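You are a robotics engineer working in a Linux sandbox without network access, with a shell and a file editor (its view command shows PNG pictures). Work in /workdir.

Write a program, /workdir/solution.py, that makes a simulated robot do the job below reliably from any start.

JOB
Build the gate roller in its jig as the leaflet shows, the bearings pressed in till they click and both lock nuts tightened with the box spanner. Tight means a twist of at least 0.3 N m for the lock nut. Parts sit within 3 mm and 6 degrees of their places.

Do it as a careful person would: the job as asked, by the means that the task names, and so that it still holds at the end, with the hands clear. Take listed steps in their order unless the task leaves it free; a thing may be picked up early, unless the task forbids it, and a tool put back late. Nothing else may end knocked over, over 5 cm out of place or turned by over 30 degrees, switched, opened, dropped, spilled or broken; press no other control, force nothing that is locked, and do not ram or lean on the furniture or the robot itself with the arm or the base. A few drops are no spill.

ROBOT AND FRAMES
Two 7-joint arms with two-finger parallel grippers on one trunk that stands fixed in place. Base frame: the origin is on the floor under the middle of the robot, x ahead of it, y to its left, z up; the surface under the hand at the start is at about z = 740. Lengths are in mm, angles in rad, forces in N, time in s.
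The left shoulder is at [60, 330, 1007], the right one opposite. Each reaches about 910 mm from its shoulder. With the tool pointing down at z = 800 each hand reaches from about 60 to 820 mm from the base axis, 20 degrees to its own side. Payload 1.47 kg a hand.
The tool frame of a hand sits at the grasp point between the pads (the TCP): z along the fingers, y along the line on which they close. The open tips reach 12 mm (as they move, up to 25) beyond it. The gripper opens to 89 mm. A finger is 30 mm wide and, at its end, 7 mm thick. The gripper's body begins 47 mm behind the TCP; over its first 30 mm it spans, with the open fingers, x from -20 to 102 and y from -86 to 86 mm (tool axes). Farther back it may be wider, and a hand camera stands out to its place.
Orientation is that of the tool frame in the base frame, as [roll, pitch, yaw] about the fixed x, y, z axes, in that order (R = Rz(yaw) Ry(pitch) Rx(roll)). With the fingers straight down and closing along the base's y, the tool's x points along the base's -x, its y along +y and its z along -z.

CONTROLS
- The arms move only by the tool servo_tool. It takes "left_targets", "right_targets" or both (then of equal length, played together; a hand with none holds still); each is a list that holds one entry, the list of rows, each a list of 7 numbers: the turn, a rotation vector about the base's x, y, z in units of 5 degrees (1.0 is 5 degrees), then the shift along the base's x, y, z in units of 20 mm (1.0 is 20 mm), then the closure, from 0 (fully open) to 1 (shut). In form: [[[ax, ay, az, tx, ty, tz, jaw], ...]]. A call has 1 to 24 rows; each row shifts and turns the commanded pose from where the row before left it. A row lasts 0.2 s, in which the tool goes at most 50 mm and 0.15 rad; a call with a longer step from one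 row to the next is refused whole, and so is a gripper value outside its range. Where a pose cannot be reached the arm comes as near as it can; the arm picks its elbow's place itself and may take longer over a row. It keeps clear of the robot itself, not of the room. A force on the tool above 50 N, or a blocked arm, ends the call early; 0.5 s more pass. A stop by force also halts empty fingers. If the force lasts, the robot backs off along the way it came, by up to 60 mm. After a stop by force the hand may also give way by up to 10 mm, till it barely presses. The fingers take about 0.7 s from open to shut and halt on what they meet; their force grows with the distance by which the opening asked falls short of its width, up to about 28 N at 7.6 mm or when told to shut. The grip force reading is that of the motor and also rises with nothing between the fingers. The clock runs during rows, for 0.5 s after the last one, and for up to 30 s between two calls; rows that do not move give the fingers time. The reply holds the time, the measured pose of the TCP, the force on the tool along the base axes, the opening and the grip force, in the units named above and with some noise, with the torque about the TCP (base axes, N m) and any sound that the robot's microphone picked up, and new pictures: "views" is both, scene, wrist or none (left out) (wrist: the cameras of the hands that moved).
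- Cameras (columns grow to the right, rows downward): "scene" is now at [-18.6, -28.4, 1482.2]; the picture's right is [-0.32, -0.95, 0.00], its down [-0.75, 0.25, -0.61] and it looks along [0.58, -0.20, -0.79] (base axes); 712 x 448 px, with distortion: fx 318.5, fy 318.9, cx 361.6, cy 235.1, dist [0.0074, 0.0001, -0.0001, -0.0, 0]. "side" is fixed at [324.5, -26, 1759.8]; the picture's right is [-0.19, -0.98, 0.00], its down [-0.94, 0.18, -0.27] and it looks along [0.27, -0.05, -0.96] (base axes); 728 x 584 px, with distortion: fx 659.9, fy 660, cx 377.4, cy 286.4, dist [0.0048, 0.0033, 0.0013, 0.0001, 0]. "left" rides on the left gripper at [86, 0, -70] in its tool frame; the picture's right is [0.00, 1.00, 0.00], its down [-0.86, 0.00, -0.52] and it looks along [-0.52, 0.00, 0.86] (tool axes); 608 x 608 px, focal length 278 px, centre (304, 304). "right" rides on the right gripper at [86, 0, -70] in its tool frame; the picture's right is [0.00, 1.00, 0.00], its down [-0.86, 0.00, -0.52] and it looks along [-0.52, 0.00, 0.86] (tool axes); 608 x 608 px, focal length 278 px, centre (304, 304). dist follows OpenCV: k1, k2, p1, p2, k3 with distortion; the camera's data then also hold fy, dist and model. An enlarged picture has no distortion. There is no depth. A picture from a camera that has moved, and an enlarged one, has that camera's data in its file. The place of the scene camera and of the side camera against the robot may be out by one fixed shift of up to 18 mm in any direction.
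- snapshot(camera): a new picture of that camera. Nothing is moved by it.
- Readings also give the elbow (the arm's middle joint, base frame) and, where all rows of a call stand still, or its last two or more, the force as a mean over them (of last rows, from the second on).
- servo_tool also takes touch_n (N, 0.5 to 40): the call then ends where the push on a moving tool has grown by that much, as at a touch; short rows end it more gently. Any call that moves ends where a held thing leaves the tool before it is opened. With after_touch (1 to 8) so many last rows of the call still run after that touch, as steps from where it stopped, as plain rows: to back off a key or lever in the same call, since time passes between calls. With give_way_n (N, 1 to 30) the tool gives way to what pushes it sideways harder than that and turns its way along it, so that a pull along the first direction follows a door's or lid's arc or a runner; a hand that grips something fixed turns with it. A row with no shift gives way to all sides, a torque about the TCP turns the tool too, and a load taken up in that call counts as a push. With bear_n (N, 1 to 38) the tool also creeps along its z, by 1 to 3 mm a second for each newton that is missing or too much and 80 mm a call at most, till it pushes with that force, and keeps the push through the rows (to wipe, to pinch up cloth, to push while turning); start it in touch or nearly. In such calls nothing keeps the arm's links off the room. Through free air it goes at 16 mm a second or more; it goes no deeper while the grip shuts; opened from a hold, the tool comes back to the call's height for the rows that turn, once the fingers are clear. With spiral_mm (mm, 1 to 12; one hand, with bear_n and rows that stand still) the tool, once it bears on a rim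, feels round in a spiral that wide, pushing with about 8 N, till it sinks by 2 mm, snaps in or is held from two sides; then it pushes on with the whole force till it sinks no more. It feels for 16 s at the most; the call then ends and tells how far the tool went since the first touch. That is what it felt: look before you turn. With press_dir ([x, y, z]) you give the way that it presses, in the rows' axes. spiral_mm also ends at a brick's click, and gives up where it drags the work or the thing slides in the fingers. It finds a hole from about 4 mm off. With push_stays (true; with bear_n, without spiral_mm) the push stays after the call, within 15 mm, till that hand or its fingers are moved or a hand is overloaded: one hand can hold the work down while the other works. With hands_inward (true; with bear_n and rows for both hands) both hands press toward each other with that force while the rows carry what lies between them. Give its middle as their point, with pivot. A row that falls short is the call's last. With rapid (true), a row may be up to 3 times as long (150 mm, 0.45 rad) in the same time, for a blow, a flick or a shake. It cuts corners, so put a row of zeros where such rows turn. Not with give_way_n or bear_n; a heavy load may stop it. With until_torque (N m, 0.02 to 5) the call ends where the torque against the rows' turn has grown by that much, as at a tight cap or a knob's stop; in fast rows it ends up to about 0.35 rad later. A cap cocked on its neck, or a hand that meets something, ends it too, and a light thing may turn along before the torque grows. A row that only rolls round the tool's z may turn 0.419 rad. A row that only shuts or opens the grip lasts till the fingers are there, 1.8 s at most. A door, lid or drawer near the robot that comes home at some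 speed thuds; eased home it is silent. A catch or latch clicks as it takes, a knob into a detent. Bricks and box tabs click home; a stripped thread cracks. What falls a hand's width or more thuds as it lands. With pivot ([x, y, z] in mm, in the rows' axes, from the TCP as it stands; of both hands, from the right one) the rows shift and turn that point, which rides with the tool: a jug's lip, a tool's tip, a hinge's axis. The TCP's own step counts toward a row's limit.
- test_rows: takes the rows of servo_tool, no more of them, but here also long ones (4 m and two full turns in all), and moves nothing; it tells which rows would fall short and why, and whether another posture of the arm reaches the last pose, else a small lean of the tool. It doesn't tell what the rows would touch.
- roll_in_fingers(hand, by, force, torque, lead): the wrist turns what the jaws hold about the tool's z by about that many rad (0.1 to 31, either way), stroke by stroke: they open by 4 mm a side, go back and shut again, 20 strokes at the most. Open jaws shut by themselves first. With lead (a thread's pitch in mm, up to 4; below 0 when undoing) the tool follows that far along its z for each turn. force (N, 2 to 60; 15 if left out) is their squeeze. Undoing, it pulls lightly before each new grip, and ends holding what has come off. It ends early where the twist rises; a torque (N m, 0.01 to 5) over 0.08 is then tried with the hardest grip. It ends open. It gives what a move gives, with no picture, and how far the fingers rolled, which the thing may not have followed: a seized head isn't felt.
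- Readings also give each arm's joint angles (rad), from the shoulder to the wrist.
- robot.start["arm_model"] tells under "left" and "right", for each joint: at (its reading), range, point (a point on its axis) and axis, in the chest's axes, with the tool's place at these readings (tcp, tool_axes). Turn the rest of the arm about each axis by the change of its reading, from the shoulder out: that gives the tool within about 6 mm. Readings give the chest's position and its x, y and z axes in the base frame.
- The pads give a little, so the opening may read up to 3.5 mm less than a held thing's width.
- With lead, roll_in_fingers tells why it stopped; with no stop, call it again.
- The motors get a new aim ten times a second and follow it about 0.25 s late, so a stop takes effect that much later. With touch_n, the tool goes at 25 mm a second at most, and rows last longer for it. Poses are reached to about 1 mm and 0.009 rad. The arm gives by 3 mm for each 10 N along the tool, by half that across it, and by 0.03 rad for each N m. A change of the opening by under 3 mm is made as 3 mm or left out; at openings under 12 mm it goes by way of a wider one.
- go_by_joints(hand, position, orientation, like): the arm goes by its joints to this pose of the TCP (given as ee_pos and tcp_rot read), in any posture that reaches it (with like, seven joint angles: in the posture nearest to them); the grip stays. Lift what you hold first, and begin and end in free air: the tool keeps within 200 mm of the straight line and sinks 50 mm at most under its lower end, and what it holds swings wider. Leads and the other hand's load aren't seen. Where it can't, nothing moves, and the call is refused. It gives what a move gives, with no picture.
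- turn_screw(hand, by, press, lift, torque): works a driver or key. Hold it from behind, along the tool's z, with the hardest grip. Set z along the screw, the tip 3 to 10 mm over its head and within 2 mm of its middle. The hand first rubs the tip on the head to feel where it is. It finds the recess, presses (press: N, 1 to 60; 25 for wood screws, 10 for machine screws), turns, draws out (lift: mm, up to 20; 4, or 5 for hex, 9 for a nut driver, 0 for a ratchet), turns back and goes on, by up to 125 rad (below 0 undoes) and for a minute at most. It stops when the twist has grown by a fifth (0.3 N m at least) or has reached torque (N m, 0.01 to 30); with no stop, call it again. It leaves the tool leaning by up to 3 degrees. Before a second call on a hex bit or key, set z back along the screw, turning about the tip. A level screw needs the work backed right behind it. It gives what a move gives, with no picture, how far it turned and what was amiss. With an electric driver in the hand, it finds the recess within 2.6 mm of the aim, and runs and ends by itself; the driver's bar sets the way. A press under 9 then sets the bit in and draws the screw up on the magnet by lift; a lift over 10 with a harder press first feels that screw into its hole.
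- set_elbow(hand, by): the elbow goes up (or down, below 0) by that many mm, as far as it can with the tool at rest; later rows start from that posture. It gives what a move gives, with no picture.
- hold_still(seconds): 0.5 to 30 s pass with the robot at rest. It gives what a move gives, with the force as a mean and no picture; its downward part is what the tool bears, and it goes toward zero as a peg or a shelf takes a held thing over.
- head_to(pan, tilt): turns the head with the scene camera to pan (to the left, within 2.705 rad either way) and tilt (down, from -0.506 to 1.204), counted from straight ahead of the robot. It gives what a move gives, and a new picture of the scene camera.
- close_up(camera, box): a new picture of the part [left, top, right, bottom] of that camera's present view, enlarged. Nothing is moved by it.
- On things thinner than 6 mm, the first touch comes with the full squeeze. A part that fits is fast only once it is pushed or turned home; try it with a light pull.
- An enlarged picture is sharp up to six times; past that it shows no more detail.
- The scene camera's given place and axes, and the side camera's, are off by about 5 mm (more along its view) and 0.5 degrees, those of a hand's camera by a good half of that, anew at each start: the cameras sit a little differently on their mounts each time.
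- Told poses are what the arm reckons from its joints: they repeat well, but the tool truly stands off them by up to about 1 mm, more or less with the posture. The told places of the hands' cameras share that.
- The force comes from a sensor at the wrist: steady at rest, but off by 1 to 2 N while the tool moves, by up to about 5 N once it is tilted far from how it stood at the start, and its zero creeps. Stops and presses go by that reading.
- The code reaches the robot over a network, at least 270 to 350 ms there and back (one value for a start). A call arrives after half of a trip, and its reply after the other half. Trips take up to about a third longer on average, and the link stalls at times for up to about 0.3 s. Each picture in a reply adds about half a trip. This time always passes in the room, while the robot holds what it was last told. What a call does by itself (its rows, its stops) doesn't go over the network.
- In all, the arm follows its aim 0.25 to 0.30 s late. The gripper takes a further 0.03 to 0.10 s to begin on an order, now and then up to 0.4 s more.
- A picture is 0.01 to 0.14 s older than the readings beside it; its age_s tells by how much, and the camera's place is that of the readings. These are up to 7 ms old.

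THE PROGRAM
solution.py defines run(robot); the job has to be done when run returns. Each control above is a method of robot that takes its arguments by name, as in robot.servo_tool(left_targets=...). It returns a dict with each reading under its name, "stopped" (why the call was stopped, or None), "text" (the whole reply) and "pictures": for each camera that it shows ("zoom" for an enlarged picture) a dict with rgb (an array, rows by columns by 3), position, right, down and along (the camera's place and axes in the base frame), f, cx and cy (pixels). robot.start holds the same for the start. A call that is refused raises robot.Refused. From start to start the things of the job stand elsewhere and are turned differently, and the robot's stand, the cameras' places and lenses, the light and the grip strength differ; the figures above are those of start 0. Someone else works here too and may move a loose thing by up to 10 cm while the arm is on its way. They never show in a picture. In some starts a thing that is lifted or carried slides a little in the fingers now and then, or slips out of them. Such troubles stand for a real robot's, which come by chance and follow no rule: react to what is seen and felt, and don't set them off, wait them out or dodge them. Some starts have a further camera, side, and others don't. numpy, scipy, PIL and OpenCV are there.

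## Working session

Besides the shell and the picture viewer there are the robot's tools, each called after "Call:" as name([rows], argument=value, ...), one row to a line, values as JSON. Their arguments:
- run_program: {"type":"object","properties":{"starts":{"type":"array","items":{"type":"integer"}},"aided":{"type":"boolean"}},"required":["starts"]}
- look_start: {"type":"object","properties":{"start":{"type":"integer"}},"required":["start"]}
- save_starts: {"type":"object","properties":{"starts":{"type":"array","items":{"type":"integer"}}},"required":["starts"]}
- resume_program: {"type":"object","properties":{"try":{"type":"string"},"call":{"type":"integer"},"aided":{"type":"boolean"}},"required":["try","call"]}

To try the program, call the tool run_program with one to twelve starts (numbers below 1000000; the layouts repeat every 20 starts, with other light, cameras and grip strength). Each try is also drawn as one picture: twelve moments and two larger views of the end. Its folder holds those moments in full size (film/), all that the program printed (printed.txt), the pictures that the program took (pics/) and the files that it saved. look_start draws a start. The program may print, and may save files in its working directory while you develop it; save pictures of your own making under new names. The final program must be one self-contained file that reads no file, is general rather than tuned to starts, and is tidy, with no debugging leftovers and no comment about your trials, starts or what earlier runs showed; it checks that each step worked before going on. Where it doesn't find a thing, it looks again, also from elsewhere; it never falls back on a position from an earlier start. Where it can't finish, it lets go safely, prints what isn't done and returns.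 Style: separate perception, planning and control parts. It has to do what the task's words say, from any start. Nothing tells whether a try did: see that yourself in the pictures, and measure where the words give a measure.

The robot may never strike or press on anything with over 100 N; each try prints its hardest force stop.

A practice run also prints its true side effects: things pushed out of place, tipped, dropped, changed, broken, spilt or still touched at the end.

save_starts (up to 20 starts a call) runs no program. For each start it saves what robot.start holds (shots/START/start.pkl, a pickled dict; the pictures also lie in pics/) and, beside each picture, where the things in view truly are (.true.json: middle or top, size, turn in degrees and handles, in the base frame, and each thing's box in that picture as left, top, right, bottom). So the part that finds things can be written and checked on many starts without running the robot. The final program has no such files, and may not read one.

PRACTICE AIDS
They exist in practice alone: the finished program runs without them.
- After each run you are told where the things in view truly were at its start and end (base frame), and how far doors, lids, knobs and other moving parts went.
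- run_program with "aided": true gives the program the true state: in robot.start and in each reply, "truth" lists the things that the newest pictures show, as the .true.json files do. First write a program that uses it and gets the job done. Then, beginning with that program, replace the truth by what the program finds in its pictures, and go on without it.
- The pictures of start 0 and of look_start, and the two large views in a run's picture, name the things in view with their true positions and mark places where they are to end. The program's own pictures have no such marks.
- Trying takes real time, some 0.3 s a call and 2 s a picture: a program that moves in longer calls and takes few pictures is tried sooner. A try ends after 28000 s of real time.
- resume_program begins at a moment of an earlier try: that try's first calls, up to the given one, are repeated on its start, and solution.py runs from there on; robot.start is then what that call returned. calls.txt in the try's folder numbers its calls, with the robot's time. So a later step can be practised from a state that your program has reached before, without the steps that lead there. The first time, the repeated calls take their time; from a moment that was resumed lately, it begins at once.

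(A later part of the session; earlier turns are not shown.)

```bash
cd /workdir && ./build.sh dev/log.py && cat src/c_stray.py src/d_plan.py
```

```text
2254 solution.py


EDGE_WAYS = 8


@functools.lru_cache(maxsize=None)
def attitudes(kind, step=0.2):
    """Rotations that cover all the ways in which a kind of part may lie."""
    count, rotations = int(4 * np.pi / step ** 2), []
    for i in range(count // 2 if kind.is_reversible else count):
        rotations += [(2.39996 * i, np.arccos(1 - (2 * i + 1) / count), spin) for spin in np.arange(0, kind.whole_turn or step, step)]
    return Rotation.from_euler("ZYZ", rotations).as_matrix().astype(np.float32)


def edge_layers(view, grid):
    """For each of some directions, how near each cell of a grid lies to an edge of the view that runs that way."""
    fine = Grid(grid.frame, grid.middle * grid.step, grid.step / 3)
    tones = fine.redraw(view, view.tones)
    dx, dy = cv2.Sobel(tones, -1, 1, 0) / 4, cv2.Sobel(tones, -1, 0, 1) / 4
    doubled = np.sum((dx + 1j * dy) ** 2, axis=2) * cv2.erode(fine.redraw(view, view.free_of_gripper), np.ones((5, 5)))
    crests = cv2.Canny((1000 * dx).astype(np.int16), (1000 * dy).astype(np.int16), 15, 15, L2gradient=True) > 0
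    layers = []
    for way in np.arange(EDGE_WAYS) * 2 * np.pi / EDGE_WAYS:
        strength = crests * abs(doubled) / (abs(doubled) + 0.15 ** 2) * ramp(-np.cos(np.angle(doubled) - way), 0.4, 0.85)
        spread = cv2.GaussianBlur(cv2.dilate(strength.astype(np.float32), cv2.getStructuringElement(cv2.MORPH_ELLIPSE, (7, 7))), (0, 0), 1.5)
        layers.append(spread[::3, ::3])
    return layers


def attitude_scores(kind, view, centre, shifts, cell):
    """How well a view's edges and colours fit a part at each shift from a centre, attitude by attitude."""
    eye = view.camera.p - centre
    frame = Pose(centre, Rotation.align_vectors([eye], [UP])[0].as_matrix())
    distance, flat = np.linalg.norm(eye), (frame.R[:, :2] / cell).astype(np.float32)
    places = np.round(shifts @ flat / (1 - shifts @ frame.R[:, 2:] / distance)).astype(int)
    span, reach = np.abs(places).max(), int(1.25 * kind.extent / cell)
    grid, slots = Grid(frame, (span + reach) * cell, cell), (places + span) @ [1, 2 * span + 1]
    layers = np.array([*edge_layers(view, grid), grid.redraw(view, view.cue_of(kind))])
    windows = np.lib.stride_tricks.sliding_window_view((100 * layers).astype(np.uint8), (2 * span + 1,) * 2, axis=(1, 2))
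    edges = kind.all_edges.where(slice(None, None, 3))
    body = np.random.default_rng(0).choice(np.vstack([0.7 * solid.surface() + 0.3 * solid.centre for solid in kind.solids]), 30)
    for rotation in attitudes(kind):
        shown = edges.shown_to(kind.middle + eye @ rotation)
        points, tangents = (np.vstack([edges.points[shown], body]) - kind.middle) @ rotation.T, edges.tangents[shown] @ rotation.T @ flat
        cells = np.clip(np.round(points @ flat / (1 - points @ frame.R[:, 2:] / distance)).astype(int) + reach, 0, 2 * reach)
        ways = np.full(len(points), EDGE_WAYS)
        ways[:len(tangents)] = np.round(np.arctan2(tangents[:, 1], tangents[:, 0]) * EDGE_WAYS / np.pi) % EDGE_WAYS
        total = windows[ways, cells[:, 1], cells[:, 0]].sum(axis=0, dtype=np.uint16)
        yield (total / (len(cells) + 8)).take(slots)


def colour_contrast(thing, view):
    """How much more of its own colours a view shows inside a thing's outline than round it."""
    inside = np.zeros(view.rgb.shape[:2], np.uint8)
    for solid in thing.kind.solids:
        cv2.fillConvexPoly(inside, cv2.convexHull(view.project(thing.pose(solid.surface())).astype(np.int32)), 1)
    away = cv2.distanceTransform(1 - inside, cv2.DIST_L2, 3) / view.scale(thing.pose.p)
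    cue, around = view.cue_of(thing.kind), ((away > 1) & (away < 6)).astype(np.uint8)
    return cv2.mean(cue, inside & view.free_of_gripper)[0] - cv2.mean(cue, around & view.free_of_gripper)[0]


def search_range(kind):
    """How far a part's middle may lie from the spot where its colour shows."""
    return 12 + 0.4 * kind.extent + np.linalg.norm(kind.solids[0].centre - kind.middle)


def search_pose(kind, views, near):
    """The pose of a part that close-ups from several sides show near a point, however it lies; or None."""
    cell, half, depth = kind.extent / 16, search_range(kind), max(28.0, 0.6 * kind.extent)
    across, heights = np.arange(-half, half, cell), np.arange(max(-depth, BENCH_Z - near[2]), depth, 2 * cell)
    shifts = np.stack(np.meshgrid(across, across, heights), axis=-1).reshape(-1, 3)
    totals = map(sum, zip(*(attitude_scores(kind, view, near, shifts, cell) for view in views)))
    scores, places = zip(*((total.max(), near + shifts[total.argmax()]) for total in totals))
    guesses = []
    for i in np.argsort(scores)[:-400:-1]:
        guess = Pose(places[i], attitudes(kind)[i])
        if len(guesses) < 16 and not any(guess.is_near(other, 3 * cell, 0.3) for other in guesses):
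            guesses.append(guess)
    edges, doubt = kind.all_edges.posed(Pose(-kind.middle)), (cell, cell, cell, 0.07, 0.07, 0.07 * (kind.period > 0))
    fits = sorted((fit_edges(views, edges, guess, doubt, starts=30) for guess in guesses), key=Fit.score)
    fit = best_fit(fit_edges(views, edges, each.pose, doubt) for each in fits[-3:])
    thing = Thing(kind, fit.pose * Pose(-kind.middle), fit.score())
    if kind.is_reversible and thing.pose.R[2, 2] < 0:
        thing.pose *= kind.turned_over
    contrast = np.mean([colour_contrast(thing, view) for view in views])
    say('search', thing, contrast)
    return thing if thing.score > 0.4 and contrast > 0.12 and thing.score + contrast > 0.72 else None


def find_spots(kind, views, fixtures, middle, half):
    """Points on the bench, or higher up over the jig, where a kind's colours show in a patch of about a part's size."""
    def patches(grid):
        cue = np.max([cue_map(views, colour, grid, fixtures.get(LEAFLET)) for colour in kind.colours], axis=0)
        return cv2.GaussianBlur(cue, (0, 0), 7 / grid.step) * (cv2.GaussianBlur(cue, (0, 0), 55 / grid.step) < 0.25)

    grids = [Grid(Pose([*middle, BENCH_Z + height]), np.add(half, 100), 2.5) for height in (min(kind.extent, 25), 40, 66)]
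    levels = np.array([patches(grid) for grid in grids])
    levels[1:] *= fixtures[JIG].distance(grids[0].point(np.dstack(np.meshgrid(*map(np.arange, grids[0].size))))) < 5
    strength, spots = levels.max(axis=0), []
    strength *= strength == cv2.dilate(strength, np.ones((3, 3)))
    while strength.max() > 0.18:
        cell = cv2.minMaxLoc(strength)[3]
        spots.append(grids[levels[:, cell[1], cell[0]].argmax()].point(cell))
        cv2.circle(strength, cell, int(1.3 * search_range(kind) / grids[0].step), 0, -1)
    return [spot for spot in spots if np.all(np.abs(spot[:2] - middle) < half)]


def accounts_for(things, kind, spot):
    """Whether one of some things may be what shows a kind's colours at a spot."""
    column = spot + np.outer(np.arange(-30, 31, 6), UP)
    return any(thing.distance(column).min() < 8 for thing in things if thing.kind not in BOARDS and set(thing.kind.colours) & set(kind.colours))


# =============================================================================
# Planning
# =============================================================================

WRIST_LENGTH, WRIST_OFFSET = 247.0, 76.0
MOST_STRETCH = 640.0
MOST_WRIST_TURN = 2.85
MOST_LEAN = 1.25
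HOVER = 25.0
APPROACH = 30.0
SHOVE = 35.0
AIMING_HEIGHT = 13.0


class Scene:
    """The things on the bench as last seen: fixtures, loose parts, and parts that are built in."""

    def __init__(self):
        self.fixtures, self.loose, self.built = {}, [], []
        self.failed_holds = []

    def things(self):
        return [*self.fixtures.values(), *self.loose, *self.built]

    def loosen(self, thing):
        self.built.remove(thing)
        self.loose.insert(0, thing)

    def level_under(self, point):
        """The height of the bench, or of the topmost thing, straight under a point."""
        return max([BENCH_Z] + [thing.pose.p[2] for thing in self.things() if thing.distance([*point[:2], thing.pose.p[2] - 1]) < 0])

    def clearance(self, points, margins=0.0, without=(), bench=True):
        """Least distance, beyond their margins, from points to the bench and to the things on it."""
        least = np.min(points[..., 2] - BENCH_Z - margins) if bench else np.inf
        low, high = points.reshape(-1, 3).min(axis=0), points.reshape(-1, 3).max(axis=0)
        for thing in self.things():
            if least >= 0 and thing not in without and flat_distance(thing.pose.p, np.clip(thing.pose.p, low, high)) < thing.kind.size + 30:
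                least = min(least, np.min(thing.distance(points) - margins))
        return float(least)


def bearing_from_shoulder(side, point):
    return float(np.arctan2(point[1] - SHOULDERS[side][1], point[0] - SHOULDERS[side][0]))


def nearest_side(point):
    return min(SHOULDERS, key=lambda side: flat_distance(SHOULDERS[side], point))


def wrist_turn(side, pose):
    """The tool's yaw from facing outward; the last joint's dead side lies at half a turn."""
    return wrap(pose.yaw - bearing_from_shoulder(side, pose.p))


def stretch(side, pose):
    """Least distance from shoulder to wrist with the tool at this pose."""
    axis = pose.R[:, 2]
    span = pose.p - WRIST_LENGTH * axis - SHOULDERS[side]
    along = span @ axis
    return float(np.hypot(along, np.linalg.norm(span - along * axis) - WRIST_OFFSET))


def heading(side, pose):
    """The outward, sideways and upward parts of a frame's z axis, as seen from a shoulder."""
    return turn(-UP * bearing_from_shoulder(side, pose.p)) @ pose.R[:, 2]


def may_lean(side, pose):
    """Whether the arm can follow the tool's lean.

    The tool must not come in line with the forearm, save at full stretch, and wrist and elbow must not swing out
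    toward the room's walls. So it leans far only at some distance from the shoulder, with the wrist toward the other arm.
    """
    outward, sideways, upward = heading(side, pose)
    radius, sign = flat_distance(SHOULDERS[side], pose.p), SIGNS[side]
    forearm = (radius + 1.3 * (pose.p[2] - BENCH_Z)) / 1000 - 0.16
    has_room = radius > 420 and -0.14 < sign * wrist_turn(side, pose) < 2.2
    return (outward < max(0.06, forearm - 0.15) + 0.6 * abs(sideways) + max(radius - 810, 0) / 200
            and sign * pose(-UP * WRIST_LENGTH)[1] < max(sign * pose.p[1] + 30, 500)
            and -upward >= np.cos(MOST_LEAN if has_room else 0.65 if radius > 420 or pose.R[2, 0] < 0 else 0.3))


def eased(side, pose):
    """A pose with its lean cut back to what the arm allows."""
    while not may_lean(side, pose):
        pose = Pose(pose.p, turn(0.1 * np.cross(UP, pose.R[:, 2])) @ pose.R)
    return pose


def reaches(side, *poses):
    return all(stretch(side, pose) <= MOST_STRETCH and may_lean(side, pose)
               and abs(wrist_turn(side, pose)) <= MOST_WRIST_TURN - 0.7 * max(pose.R[2, 0], 0) for pose in poses)


def drawn_in(side, pose):
    """A pose brought toward the shoulder as far as the arm's length asks."""
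    excess = max(0.0, stretch(side, pose) - MOST_STRETCH)
    return pose.shifted(turn(UP * bearing_from_shoulder(side, pose.p)) @ [-1.1 * excess, 0, 0])


def between(start, goal, pace, spin=0.14, swing=None):
    """Poses along a straight leg, on which the tool swings about the vertical by the angle given, or the short way."""
    swing = wrap(goal.yaw - start.yaw) if swing is None else swing
    lean = turn_between(start.R, turn(-UP * swing) @ goal.R)
    count = int(max(1, np.ceil(np.linalg.norm(goal.p - start.p) / pace), np.ceil((abs(swing) + np.linalg.norm(lean)) / spin)))
    return [Pose(start.p + (goal.p - start.p) * share, turn(UP * swing * share) @ turn(lean * share) @ start.R)
            for share in np.arange(1, count + 1) / count]


@functools.lru_cache(maxsize=None)
def gripper_points(opening, slack):
    """Points on the gripper and its camera, with the fingers broader by some slack, and the room that each needs."""
    points, margins = [], []
    for low, high in [*gripper_boxes(opening), *CAMERA_AND_WRIST]:
        is_finger = high[2] > tip_reach(opening) - 20
        wider = np.array([slack, slack, 0]) * is_finger
        points.append(box_points(low - wider, high + wider, 4.0 if is_finger else 11.0 if high[2] > -100 else 25.0))
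        margins.append(np.full(len(points[-1]), 0.7 if is_finger else 2.0 + 2 * slack))
    return np.vstack(points), np.concatenate(margins)


@functools.lru_cache(maxsize=None)
def part_points(kind):
    """Points on the surface of a kind of part."""
    return np.vstack([solid.surface() for solid in kind.solids])


def gripper_fits(scene, poses, opening, slack, without=()):
    points, margins = gripper_points(round(opening), slack)
    return all(scene.clearance(pose(points), margins, without) >= 0 for pose in poses)


def route(scene, side, start, wrist, goal, opening, load=None):
    """Poses up, across and down again, no higher than the things on the way ask. A load goes low and slowly.

    The wrist, whose turn at the start is given, goes round by the side that its last joint allows.
    """
    swing = bearing_from_shoulder(side, goal.p) + wrist_turn(side, goal) - bearing_from_shoulder(side, start.p) - wrist
    line = [start, *(eased(side, pose) for pose in between(start, goal, 30.0 if load is None else 20.0, 0.13, swing)[:-1]), goal]
    points = gripper_points(round(opening), 0.0)[0]
    if load is not None:
        points = np.vstack([points, load.pose(part_points(load.kind))])
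    room = np.clip(min(scene.clearance(end(points)) for end in (start, goal)) - 0.5, 8.0, 15.0)

    def at(pose, height):
        return drawn_in(side, pose.raised(height - pose.p[2]))

    def least_height(pose):
        height = pose.p[2] if load is None else min(start.p[2], goal.p[2])
        while height < 1060 and scene.clearance(at(pose, height)(points)) < room:
            height += 6.0
        return height

    heights = [start.p[2], *map(least_height, line[1:-1]), goal.p[2]]
    return [at(pose, min(max(heights[:i + 2]), max(heights[max(0, i - 1):]))) for i, pose in enumerate(line)]


def clear_height(scene, thing):
    """How far a thing has to rise to be well clear of all others."""
    points = thing.pose(part_points(thing.kind))
    return next((rise for rise in np.arange(HOVER, 90, 5.0) if scene.clearance(points + UP * rise, without=[thing]) > 8), 90.0)


def look_pose(scene, side, point, height, radius, offset):
    """A pose from which the camera sees some radius round a point, from over it or from some way back and to the side."""
    def cost(choice):
        back, higher, lean = choice
        farthest = np.arctan2(back + offset[0] + min(radius, height / 2), height + higher) - lean
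        return 600 * max(farthest - SIGHT_AHEAD, 0) + abs(back + 10) + 0.5 * higher + 20 * lean

    outward = bearing_from_shoulder(side, point)
    for back, higher, lean in sorted(itertools.product((-90, -50, -10, 30, 70, 120), (0, 25, 50, 80), np.arange(6) * 0.15), key=cost):
        axes = tool_axes(outward, lean)
< truncated lines 289-290 >
...h(side, pose) < MOST_STRETCH - 10 and may_lean(side, pose) and flat_distance(pose.p, SHOULDERS[side]) > 220
                and scene.clearance(pose(gripper_points(round(FULL_OPENING), 0.0)[0])) > 14):
            return pose
    return None


def sight_pose(scene, side, over, opening, load, marks):
    """A pose beside the one over a seat from which the camera sees some marks past the load, from as nearly above as it can."""
    hand = np.vstack([gripper_points(round(opening), 0.0)[0], load.pose(part_points(load.kind))])

    def cost(pose):
        eye = (pose * HAND_CAMERA).p
        rays = eye + (marks - eye) * np.linspace(0.2, 1.0, 30)[:, None, None]
        hidden = (Thing(load.kind, pose * load.pose).distance(rays).min(axis=0) < 5) | behind_gripper(pose, eye, opening, marks)
        return 300 * hidden.mean() + flat_distance(eye, marks.mean(axis=0)) + 0.6 * np.linalg.norm(pose.p - over.p)

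    poses = [over.shifted(turn(UP * over.yaw) @ [-back, aside, higher])
             for back in (0, 25, 45, 70, 95) for aside in (0, 35, -35, 60, -60) for higher in (0, 22, 45)]
    fitting = (pose for pose in sorted(poses, key=cost) if stretch(side, pose) <= MOST_STRETCH and scene.clearance(pose(hand)) > 9)
    return next(fitting, over)


class Seat:
    """A place for a kind of part, given in the frame of the thing that takes it, the anchor.

    depth: how far the part slides into it; period: the turn after which the part fits again, 0 for any;
    edges: those of the anchor by which the camera takes aim; short: how far above it the part is let go.
    """

    def __init__(self, kind, anchor, local, depth, period, edges=None, short=0.0):
        self.kind, self.anchor, self.local, self.depth = kind, anchor, local, depth
        self.period, self.edges, self.short = period, edges, short

    @property
    def pose(self):
        return self.local if self.anchor is None else self.anchor.pose * self.local

    def height_of(self, thing):
        """How far a thing stands above the seat if it is in line with it, else None."""
        off = self.pose.inverse() * thing.pose
        is_turned = self.period > 0 and abs(wrap(off.yaw, self.period)) > 0.08
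        return off.p[2] if np.hypot(*off.p[:2]) < 4 and off.R[2, 2] > np.cos(0.25) and not is_turned else None


def seats_on(plate):
    """The places on the axle plate, in the leaflet's order."""
    def seat(kind, place, top, studs, short=0.0):
        tips = PLATE.edges.where(np.linalg.norm(PLATE.edges.points[:, None, :2] - studs, axis=2).min(axis=1) < 6)
        depth = tips.points[:, 2].max() - top + kind.height
        return Seat(kind, plate, Pose([*place, top]), depth, 2 * np.pi * (len(studs) > 1), tips, short)

    def on_each_axle(kind, top, short=0.0):
        return [seat(kind, axle, top, [axle], short) for axle in AXLES]

    return [*on_each_axle(SPACER, 9), *on_each_axle(WHEEL, 18), *on_each_axle(BEARING, 18, short=6.2), *on_each_axle(SPACER, 27),
            seat(BLOCK, PINS.mean(axis=0), 27, PINS), seat(COVER, (0, 0), 32, AXLES), *on_each_axle(NUT, 41.7, short=9.8)]


class Handle:
    """Two opposite sides by which a kind of part can be taken.

    middle: the point midway between them; half: half the breadth and height of the patch that a finger bears on;
    yaws: the ways the hand may face; depths, slides: how far beyond and beside the middle the finger tips may end.
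    """

    def __init__(self, width, middle, half, yaws, depths, slides=(0,), play=12.0, cost=0.0):
        self.width, self.middle, self.yaws, self.depths = width, np.array(middle, float), yaws, depths
        self.slides, self.play, self.cost = sorted({*slides, *np.negative(slides)}), play, cost
        self.patch = np.array([[x * half[0], 0, z * half[1]] for x in np.linspace(-1, 1, 5) for z in np.linspace(-1, 1, 9)])

    def bearing_share(self, lean, depth, slide):
        """How much of the patch lies well inside a finger's pad."""
        across, _, along = (self.patch @ tool_axes(0, lean)).T
        return float(ramp(np.minimum(depth - along, FINGER_HALF_WIDTH - np.abs(across - slide)), 0, 2).mean())


ALL_ROUND, ALONG, ACROSS = np.arange(24) * np.pi / 12, (0.0, np.pi), (np.pi / 2, -np.pi / 2)
HANDLES = {
    SPACER: [Handle(22, (0, 0, -4.5), (0, 3.7), ALL_ROUND, (6, 3.2, 2, 0.8, -0.3), (0, 5, 9, 12))],
    BEARING: [Handle(30, (0, 0, -4.5), (0, 3.7), ALL_ROUND, (6, 3.2, 2, 0.8, -0.3), (0, 5, 9, 12))],
    WHEEL: [Handle(56, (0, 0, -9), (0, 8), ALL_ROUND, (7.7, 6.5, 5, 3, 0), (0, 4, 8))],
    NUT: [Handle(17, (0, 0, -5.7), (4.9, 4), ALL_ROUND[::4], (3, 2, 1, 0), (0, 5, 9, 11, 13), 9.0),
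          Handle(19.6, (0, 0, -5.7), (0, 4), ALL_ROUND[2::4], (4.5, 3, 2, 1, 0), (0, 5, 9, 11, 13), 9.0, cost=2.5)],
    BLOCK: [Handle(24, (0, -3, -7), (13, 7), ACROSS, (7, 3, 0.7, -1)),
            Handle(50, (0, 0, -3.5), (12, 3.5), ALONG, (3, 1.5, 0), (0, 3), cost=2.0),
            Handle(80.5, (0, -15.3, -13.6), (4, 4), ALONG, (7, 5, 3), (0, 5, 9), 8.0, cost=4.0)],
    PLATE: [Handle(8, (0, -3, 11), (13, 9), ACROSS, (8, 5, 2, -1, -4), play=16.0),
            Handle(34, (0, -3, 11), (0, 9), ALONG, (8, 5, 2, -1), (0, 5), cost=3.0),
            Handle(58, (0, 0, -2.5), (13, 2.5), ALONG, (6.5, 5, 3.5, 1.7), (0, 4), cost=4.0)],
    COVER: [Handle(58, (0, 0, -2.5), (13, 2.5), ALONG, (6.5, 5, 3.5, 1.7, 0), (0, 4, 8))],
    SPANNER: [Handle(18, (0, 0, 0), (13, 0), ALONG, (17, 7), play=20.0),
              Handle(12, (0, 0, -42), (0, 12), ACROSS, (5, 2.5, 0, -2), (0, 5, 9), 16.0, cost=2.0)],
}
LEANS = (0.05, -0.05, *np.arange(-31, 32) / 10)
# The most play between the open fingers and a part, the slack round the fingers, and what such a fit costs.
TIGHT_TO_ROOMY = ((5.0, -2.5, 12.0), (5.0, 0.5, 6.0), (np.inf, 0.5, 2.0), (np.inf, 2.5, 0.0))
# How far a part may be tilted when it is let go on the bench, and still come to rest upright.
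RIGHTS_ITSELF = {SPACER: 0.6, BEARING: 0.6, WHEEL: 0.6, COVER: 0.6, NUT: 0.35, PLATE: 0.35, BLOCK: 0.2, SPANNER: 0.0}


class Grip:
    """An arm's hold on a part: the tool's pose in the part's frame, and where the part is to go."""

    def __init__(self, side, handle, tool, lean, cost, play=np.inf):
        self.side, self.handle, self.tool, self.lean, self.cost = side, handle, tool, lean, cost
        self.opening, self.goal = handle.width + min(handle.play, play), None

    def narrowed(self, play):
        return Grip(self.side, self.handle, self.tool, self.lean, self.cost, play)

    @property
    def is_square(self):
        """Whether the wrist turns the part about its own axis, by its best handle."""
        return self.lean == 0 and self.handle.cost == 0 and flat_distance(self.tool.p, self.handle.middle) < 0.1


def awkwardness(side, pose):
    """Low for a hand that faces outward, leans little, and least of all inward or sideways."""
    outward, sideways, _ = heading(side, pose)
    return 0.15 * wrist_turn(side, pose) ** 2 + 2.5 * pose.tilt + 6 * sideways ** 2 + 6 * min(outward, 0) ** 2


def backed_off(pose, distance):
    """A tool pose moved upward in the plane of the fingers' pads."""
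    way = UP - pose.R[:, 1] * pose.R[2, 1]
    return pose.shifted(distance * way / np.linalg.norm(way))


def grips_in_reach(scene, thing, sides, later_cost):
    """All holds on a thing that an arm reaches, the best first; later_cost tells what a lean will cost at the far end."""
    grips = []
    for handle, lean in itertools.product(HANDLES[thing.kind], LEANS):
        if later_cost(lean) == np.inf:
            continue
        tips = [(depth, slide, handle.bearing_share(lean, depth, slide)) for depth in handle.depths for slide in handle.slides]
        for side, yaw in itertools.product(sides, handle.yaws):
            middle = Pose(handle.middle, tool_axes(yaw, lean)) * Pose(-UP * tip_reach(handle.width))
            taking = thing.pose * middle
            if not may_lean(side, taking) or stretch(side, taking) > MOST_STRETCH + 15:
                continue
            cost = (handle.cost + awkwardness(side, taking) + later_cost(lean) + 0.7 * (side != sides[0])
                    + 2.0 * sum(taking.is_near(failed, 20, 0.3) for failed in scene.failed_holds))
            grips += [Grip(side, handle, middle * Pose((slide, 0, depth)), lean, cost + 0.01 * (slide ** 2 - depth) + 4 * (1 - share))
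                      for depth, slide, share in tips if share > 0.25]
    return sorted(grips, key=lambda grip: grip.cost)


def can_take(scene, thing, grip, slack):
    taking = thing.pose * grip.tool
    way_in = [backed_off(taking, distance) for distance in (0, 8, 18, APPROACH)]
    return (gripper_fits(scene, [taking], grip.handle.width, slack, [thing])
            and reaches(grip.side, taking, way_in[-1], taking.raised(HOVER))
            and gripper_fits(scene, way_in, grip.opening, slack))


def same_poses(pose, period):
    """The poses that a part with this period of symmetry may take in a place."""
    return [turned(pose, yaw) for yaw in np.arange(0, 2 * np.pi - 0.01, period or np.pi / 12)]


def grip_for_seat(scene, thing, seat, sides, square=False):
    """The best hold with which an arm can both take a thing and bring it down into a seat, or None."""
    goals, lead_in = same_poses(seat.pose.raised(seat.short), seat.period), seat.depth - seat.short + AIMING_HEIGHT
    grips = grips_in_reach(scene, thing, sides, lambda lean: 2.5 * abs(lean) if abs(lean) < 0.75 else np.inf)
    for slack in (3.0, 1.0):
        best, least = None, np.inf
        for grip in grips:
            if grip.cost >= least - 0.3:
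                break
            if (square and not grip.is_square) or not can_take(scene, thing, grip, slack):
                continue
            for goal in sorted(goals, key=lambda pose: awkwardness(grip.side, pose * grip.tool))[:8]:
                leaving = goal * grip.tool
                cost = grip.cost + awkwardness(grip.side, leaving) - 2.5 * leaving.tilt
                if (cost < least and reaches(grip.side, leaving, leaving.raised(lead_in))
                        and gripper_fits(scene, [leaving, leaving.raised(10)], grip.handle.width + 6, 1.0, [thing])):
                    best, least, grip.goal = grip, cost, goal
        if best is not None:
            return best
    return None


@functools.lru_cache(maxsize=None)
def setting_down(kind, lean):
    """For a part held with this lean to its axis: the cost and the tool's lean of the best way to set it on the bench.

    Upright is best; failing that it goes on its side, from where another hold can right it.
    """
    ways = [(np.inf, 0.0)]
    for attitude, allowance in ((0, RIGHTS_ITSELF[kind]), (np.pi / 2, 0.05), (-np.pi / 2, 0.05), (np.pi, 0.05)):
        wanted = wrap(lean - attitude)
        possible = float(np.clip(wanted, -0.4, np.clip(wanted - allowance, 0.9, MOST_LEAN - 0.01)))
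        if abs(wanted - possible) <= allowance + 1e-6:
            ways.append((12 * abs(attitude) + 2.5 * abs(possible) + 7 * abs(wanted - possible), possible))
    return min(ways)


def grip_for_bench(scene, thing, sides):
    """The best hold with which an arm can take a thing and set it down gently and as nearly upright as may be, or None."""
    grips = grips_in_reach(scene, thing, sides, lambda lean: setting_down(thing.kind, lean)[0])[:3000]
    for grip in grips:
        up = tool_axes(0, setting_down(thing.kind, grip.lean)[1])[2]
        finger_corner = up[2] * tip_reach(grip.handle.width) - abs(up[0]) * FINGER_HALF_WIDTH
        grip.cost += 0.3 * max(0.0, np.min(grip.tool.inverse()(part_points(thing.kind)) @ up) - finger_corner)
    best, least = None, np.inf
    for grip in sorted(grips, key=lambda grip: grip.cost):
        for play, slack, cost in TIGHT_TO_ROOMY:
            if grip.cost + cost < least:
                if not can_take(scene, thing, grip.narrowed(play), slack):
                    break
                best, least = grip.narrowed(play), grip.cost + cost
    return best


def bare_spots(scene, side, radius):
    """Points on the bench, first those that have room for a thing of some radius within easy reach of both arms."""
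    def worth(spot):
        room = min(np.min(thing.distance(spot + UP * 5)) for thing in scene.things()) - radius
        far = max(flat_distance(spot, shoulder) for shoulder in SHOULDERS.values())
        return 5 * min(room, 60) - abs(flat_distance(spot, SHOULDERS[side]) - 510) - 2 * max(far, 600)

    return sorted((np.array([x, y, BENCH_Z]) for x in range(400, 701, 25) for y in range(-300, 301, 25)), key=worth, reverse=True)


def bench_pose(scene, side, load, opening):
    """A tool pose that sets a load down on a bare part of the bench, or None."""
    up = load.pose.R[:, 2]
    lean = float(np.arctan2(up[0], -up[2]))
    cost, tool_lean = setting_down(load.kind, lean)
    attitude = turn([0, lean - tool_lean if cost < np.inf else 0, 0])
    levelled = tool_axes(0, lean if cost < np.inf else 0)
    axes = attitude @ turn([np.arcsin(levelled[1] @ up), 0, 0]) @ levelled
    part = load.pose(part_points(load.kind))
    hand = np.vstack([gripper_points(round(opening), 0.0)[0], part])

    def placed(spot, swing):
        pose = Pose(R=turn(UP * (bearing_from_shoulder(side, spot) + swing)) @ axes)
        return pose.shifted(spot - [*pose(part).mean(axis=0)[:2], pose(hand)[:, 2].min()])

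    for spot in bare_spots(scene, side, np.ptp(part, axis=0).max() / 2):
        # A part left on its side is easiest to right with its top pointing away from the shoulder.
        for pose in sorted((placed(spot, swing) for swing in np.arange(-5, 6) * 0.4),
                           key=lambda pose: awkwardness(side, pose) - 12 * min(heading(side, pose * load.pose)[0], 0)):
            if (reaches(side, pose, pose.raised(HOVER)) and scene.clearance(pose(hand), bench=False) > 12
                    and not any(pose.is_near(failed, 60, 0.3) for failed in scene.failed_holds)):
                return pose
    return None


def shove_poses(scene, side, thing):
    """Where shut fingers begin and end a push that moves a thing toward free room; or None."""
    points = thing.pose(part_points(thing.kind))
    middle = points.mean(axis=0)

    def room(way):
        return min(scene.clearance(points + SHOVE * way, without=[thing], bench=False), 25) - 0.2 * flat_distance(middle + SHOVE * way, BENCH_MIDDLE)

    for way in sorted((turn(UP * yaw)[:, 0] for yaw in ALL_ROUND), key=room, reverse=True):
        behind = middle - way * (np.max((middle - points) @ way) + 11)
        for tips, quarter in itertools.product((middle[2] - 2, points[:, 2].max() - 4), ACROSS):
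            start = Pose([*behind[:2], tips + tip_reach(0)], tool_axes(np.arctan2(way[1], way[0]) + quarter))
            end = start.shifted(SHOVE * way)
            if (reaches(side, start.raised(APPROACH), end.raised(APPROACH)) and gripper_fits(scene, [start, start.raised(15)], 0, 1.0)
                    and gripper_fits(scene, between(start, end, 10.0), 0, 1.0, [thing])):
                return start, end
    return None
```

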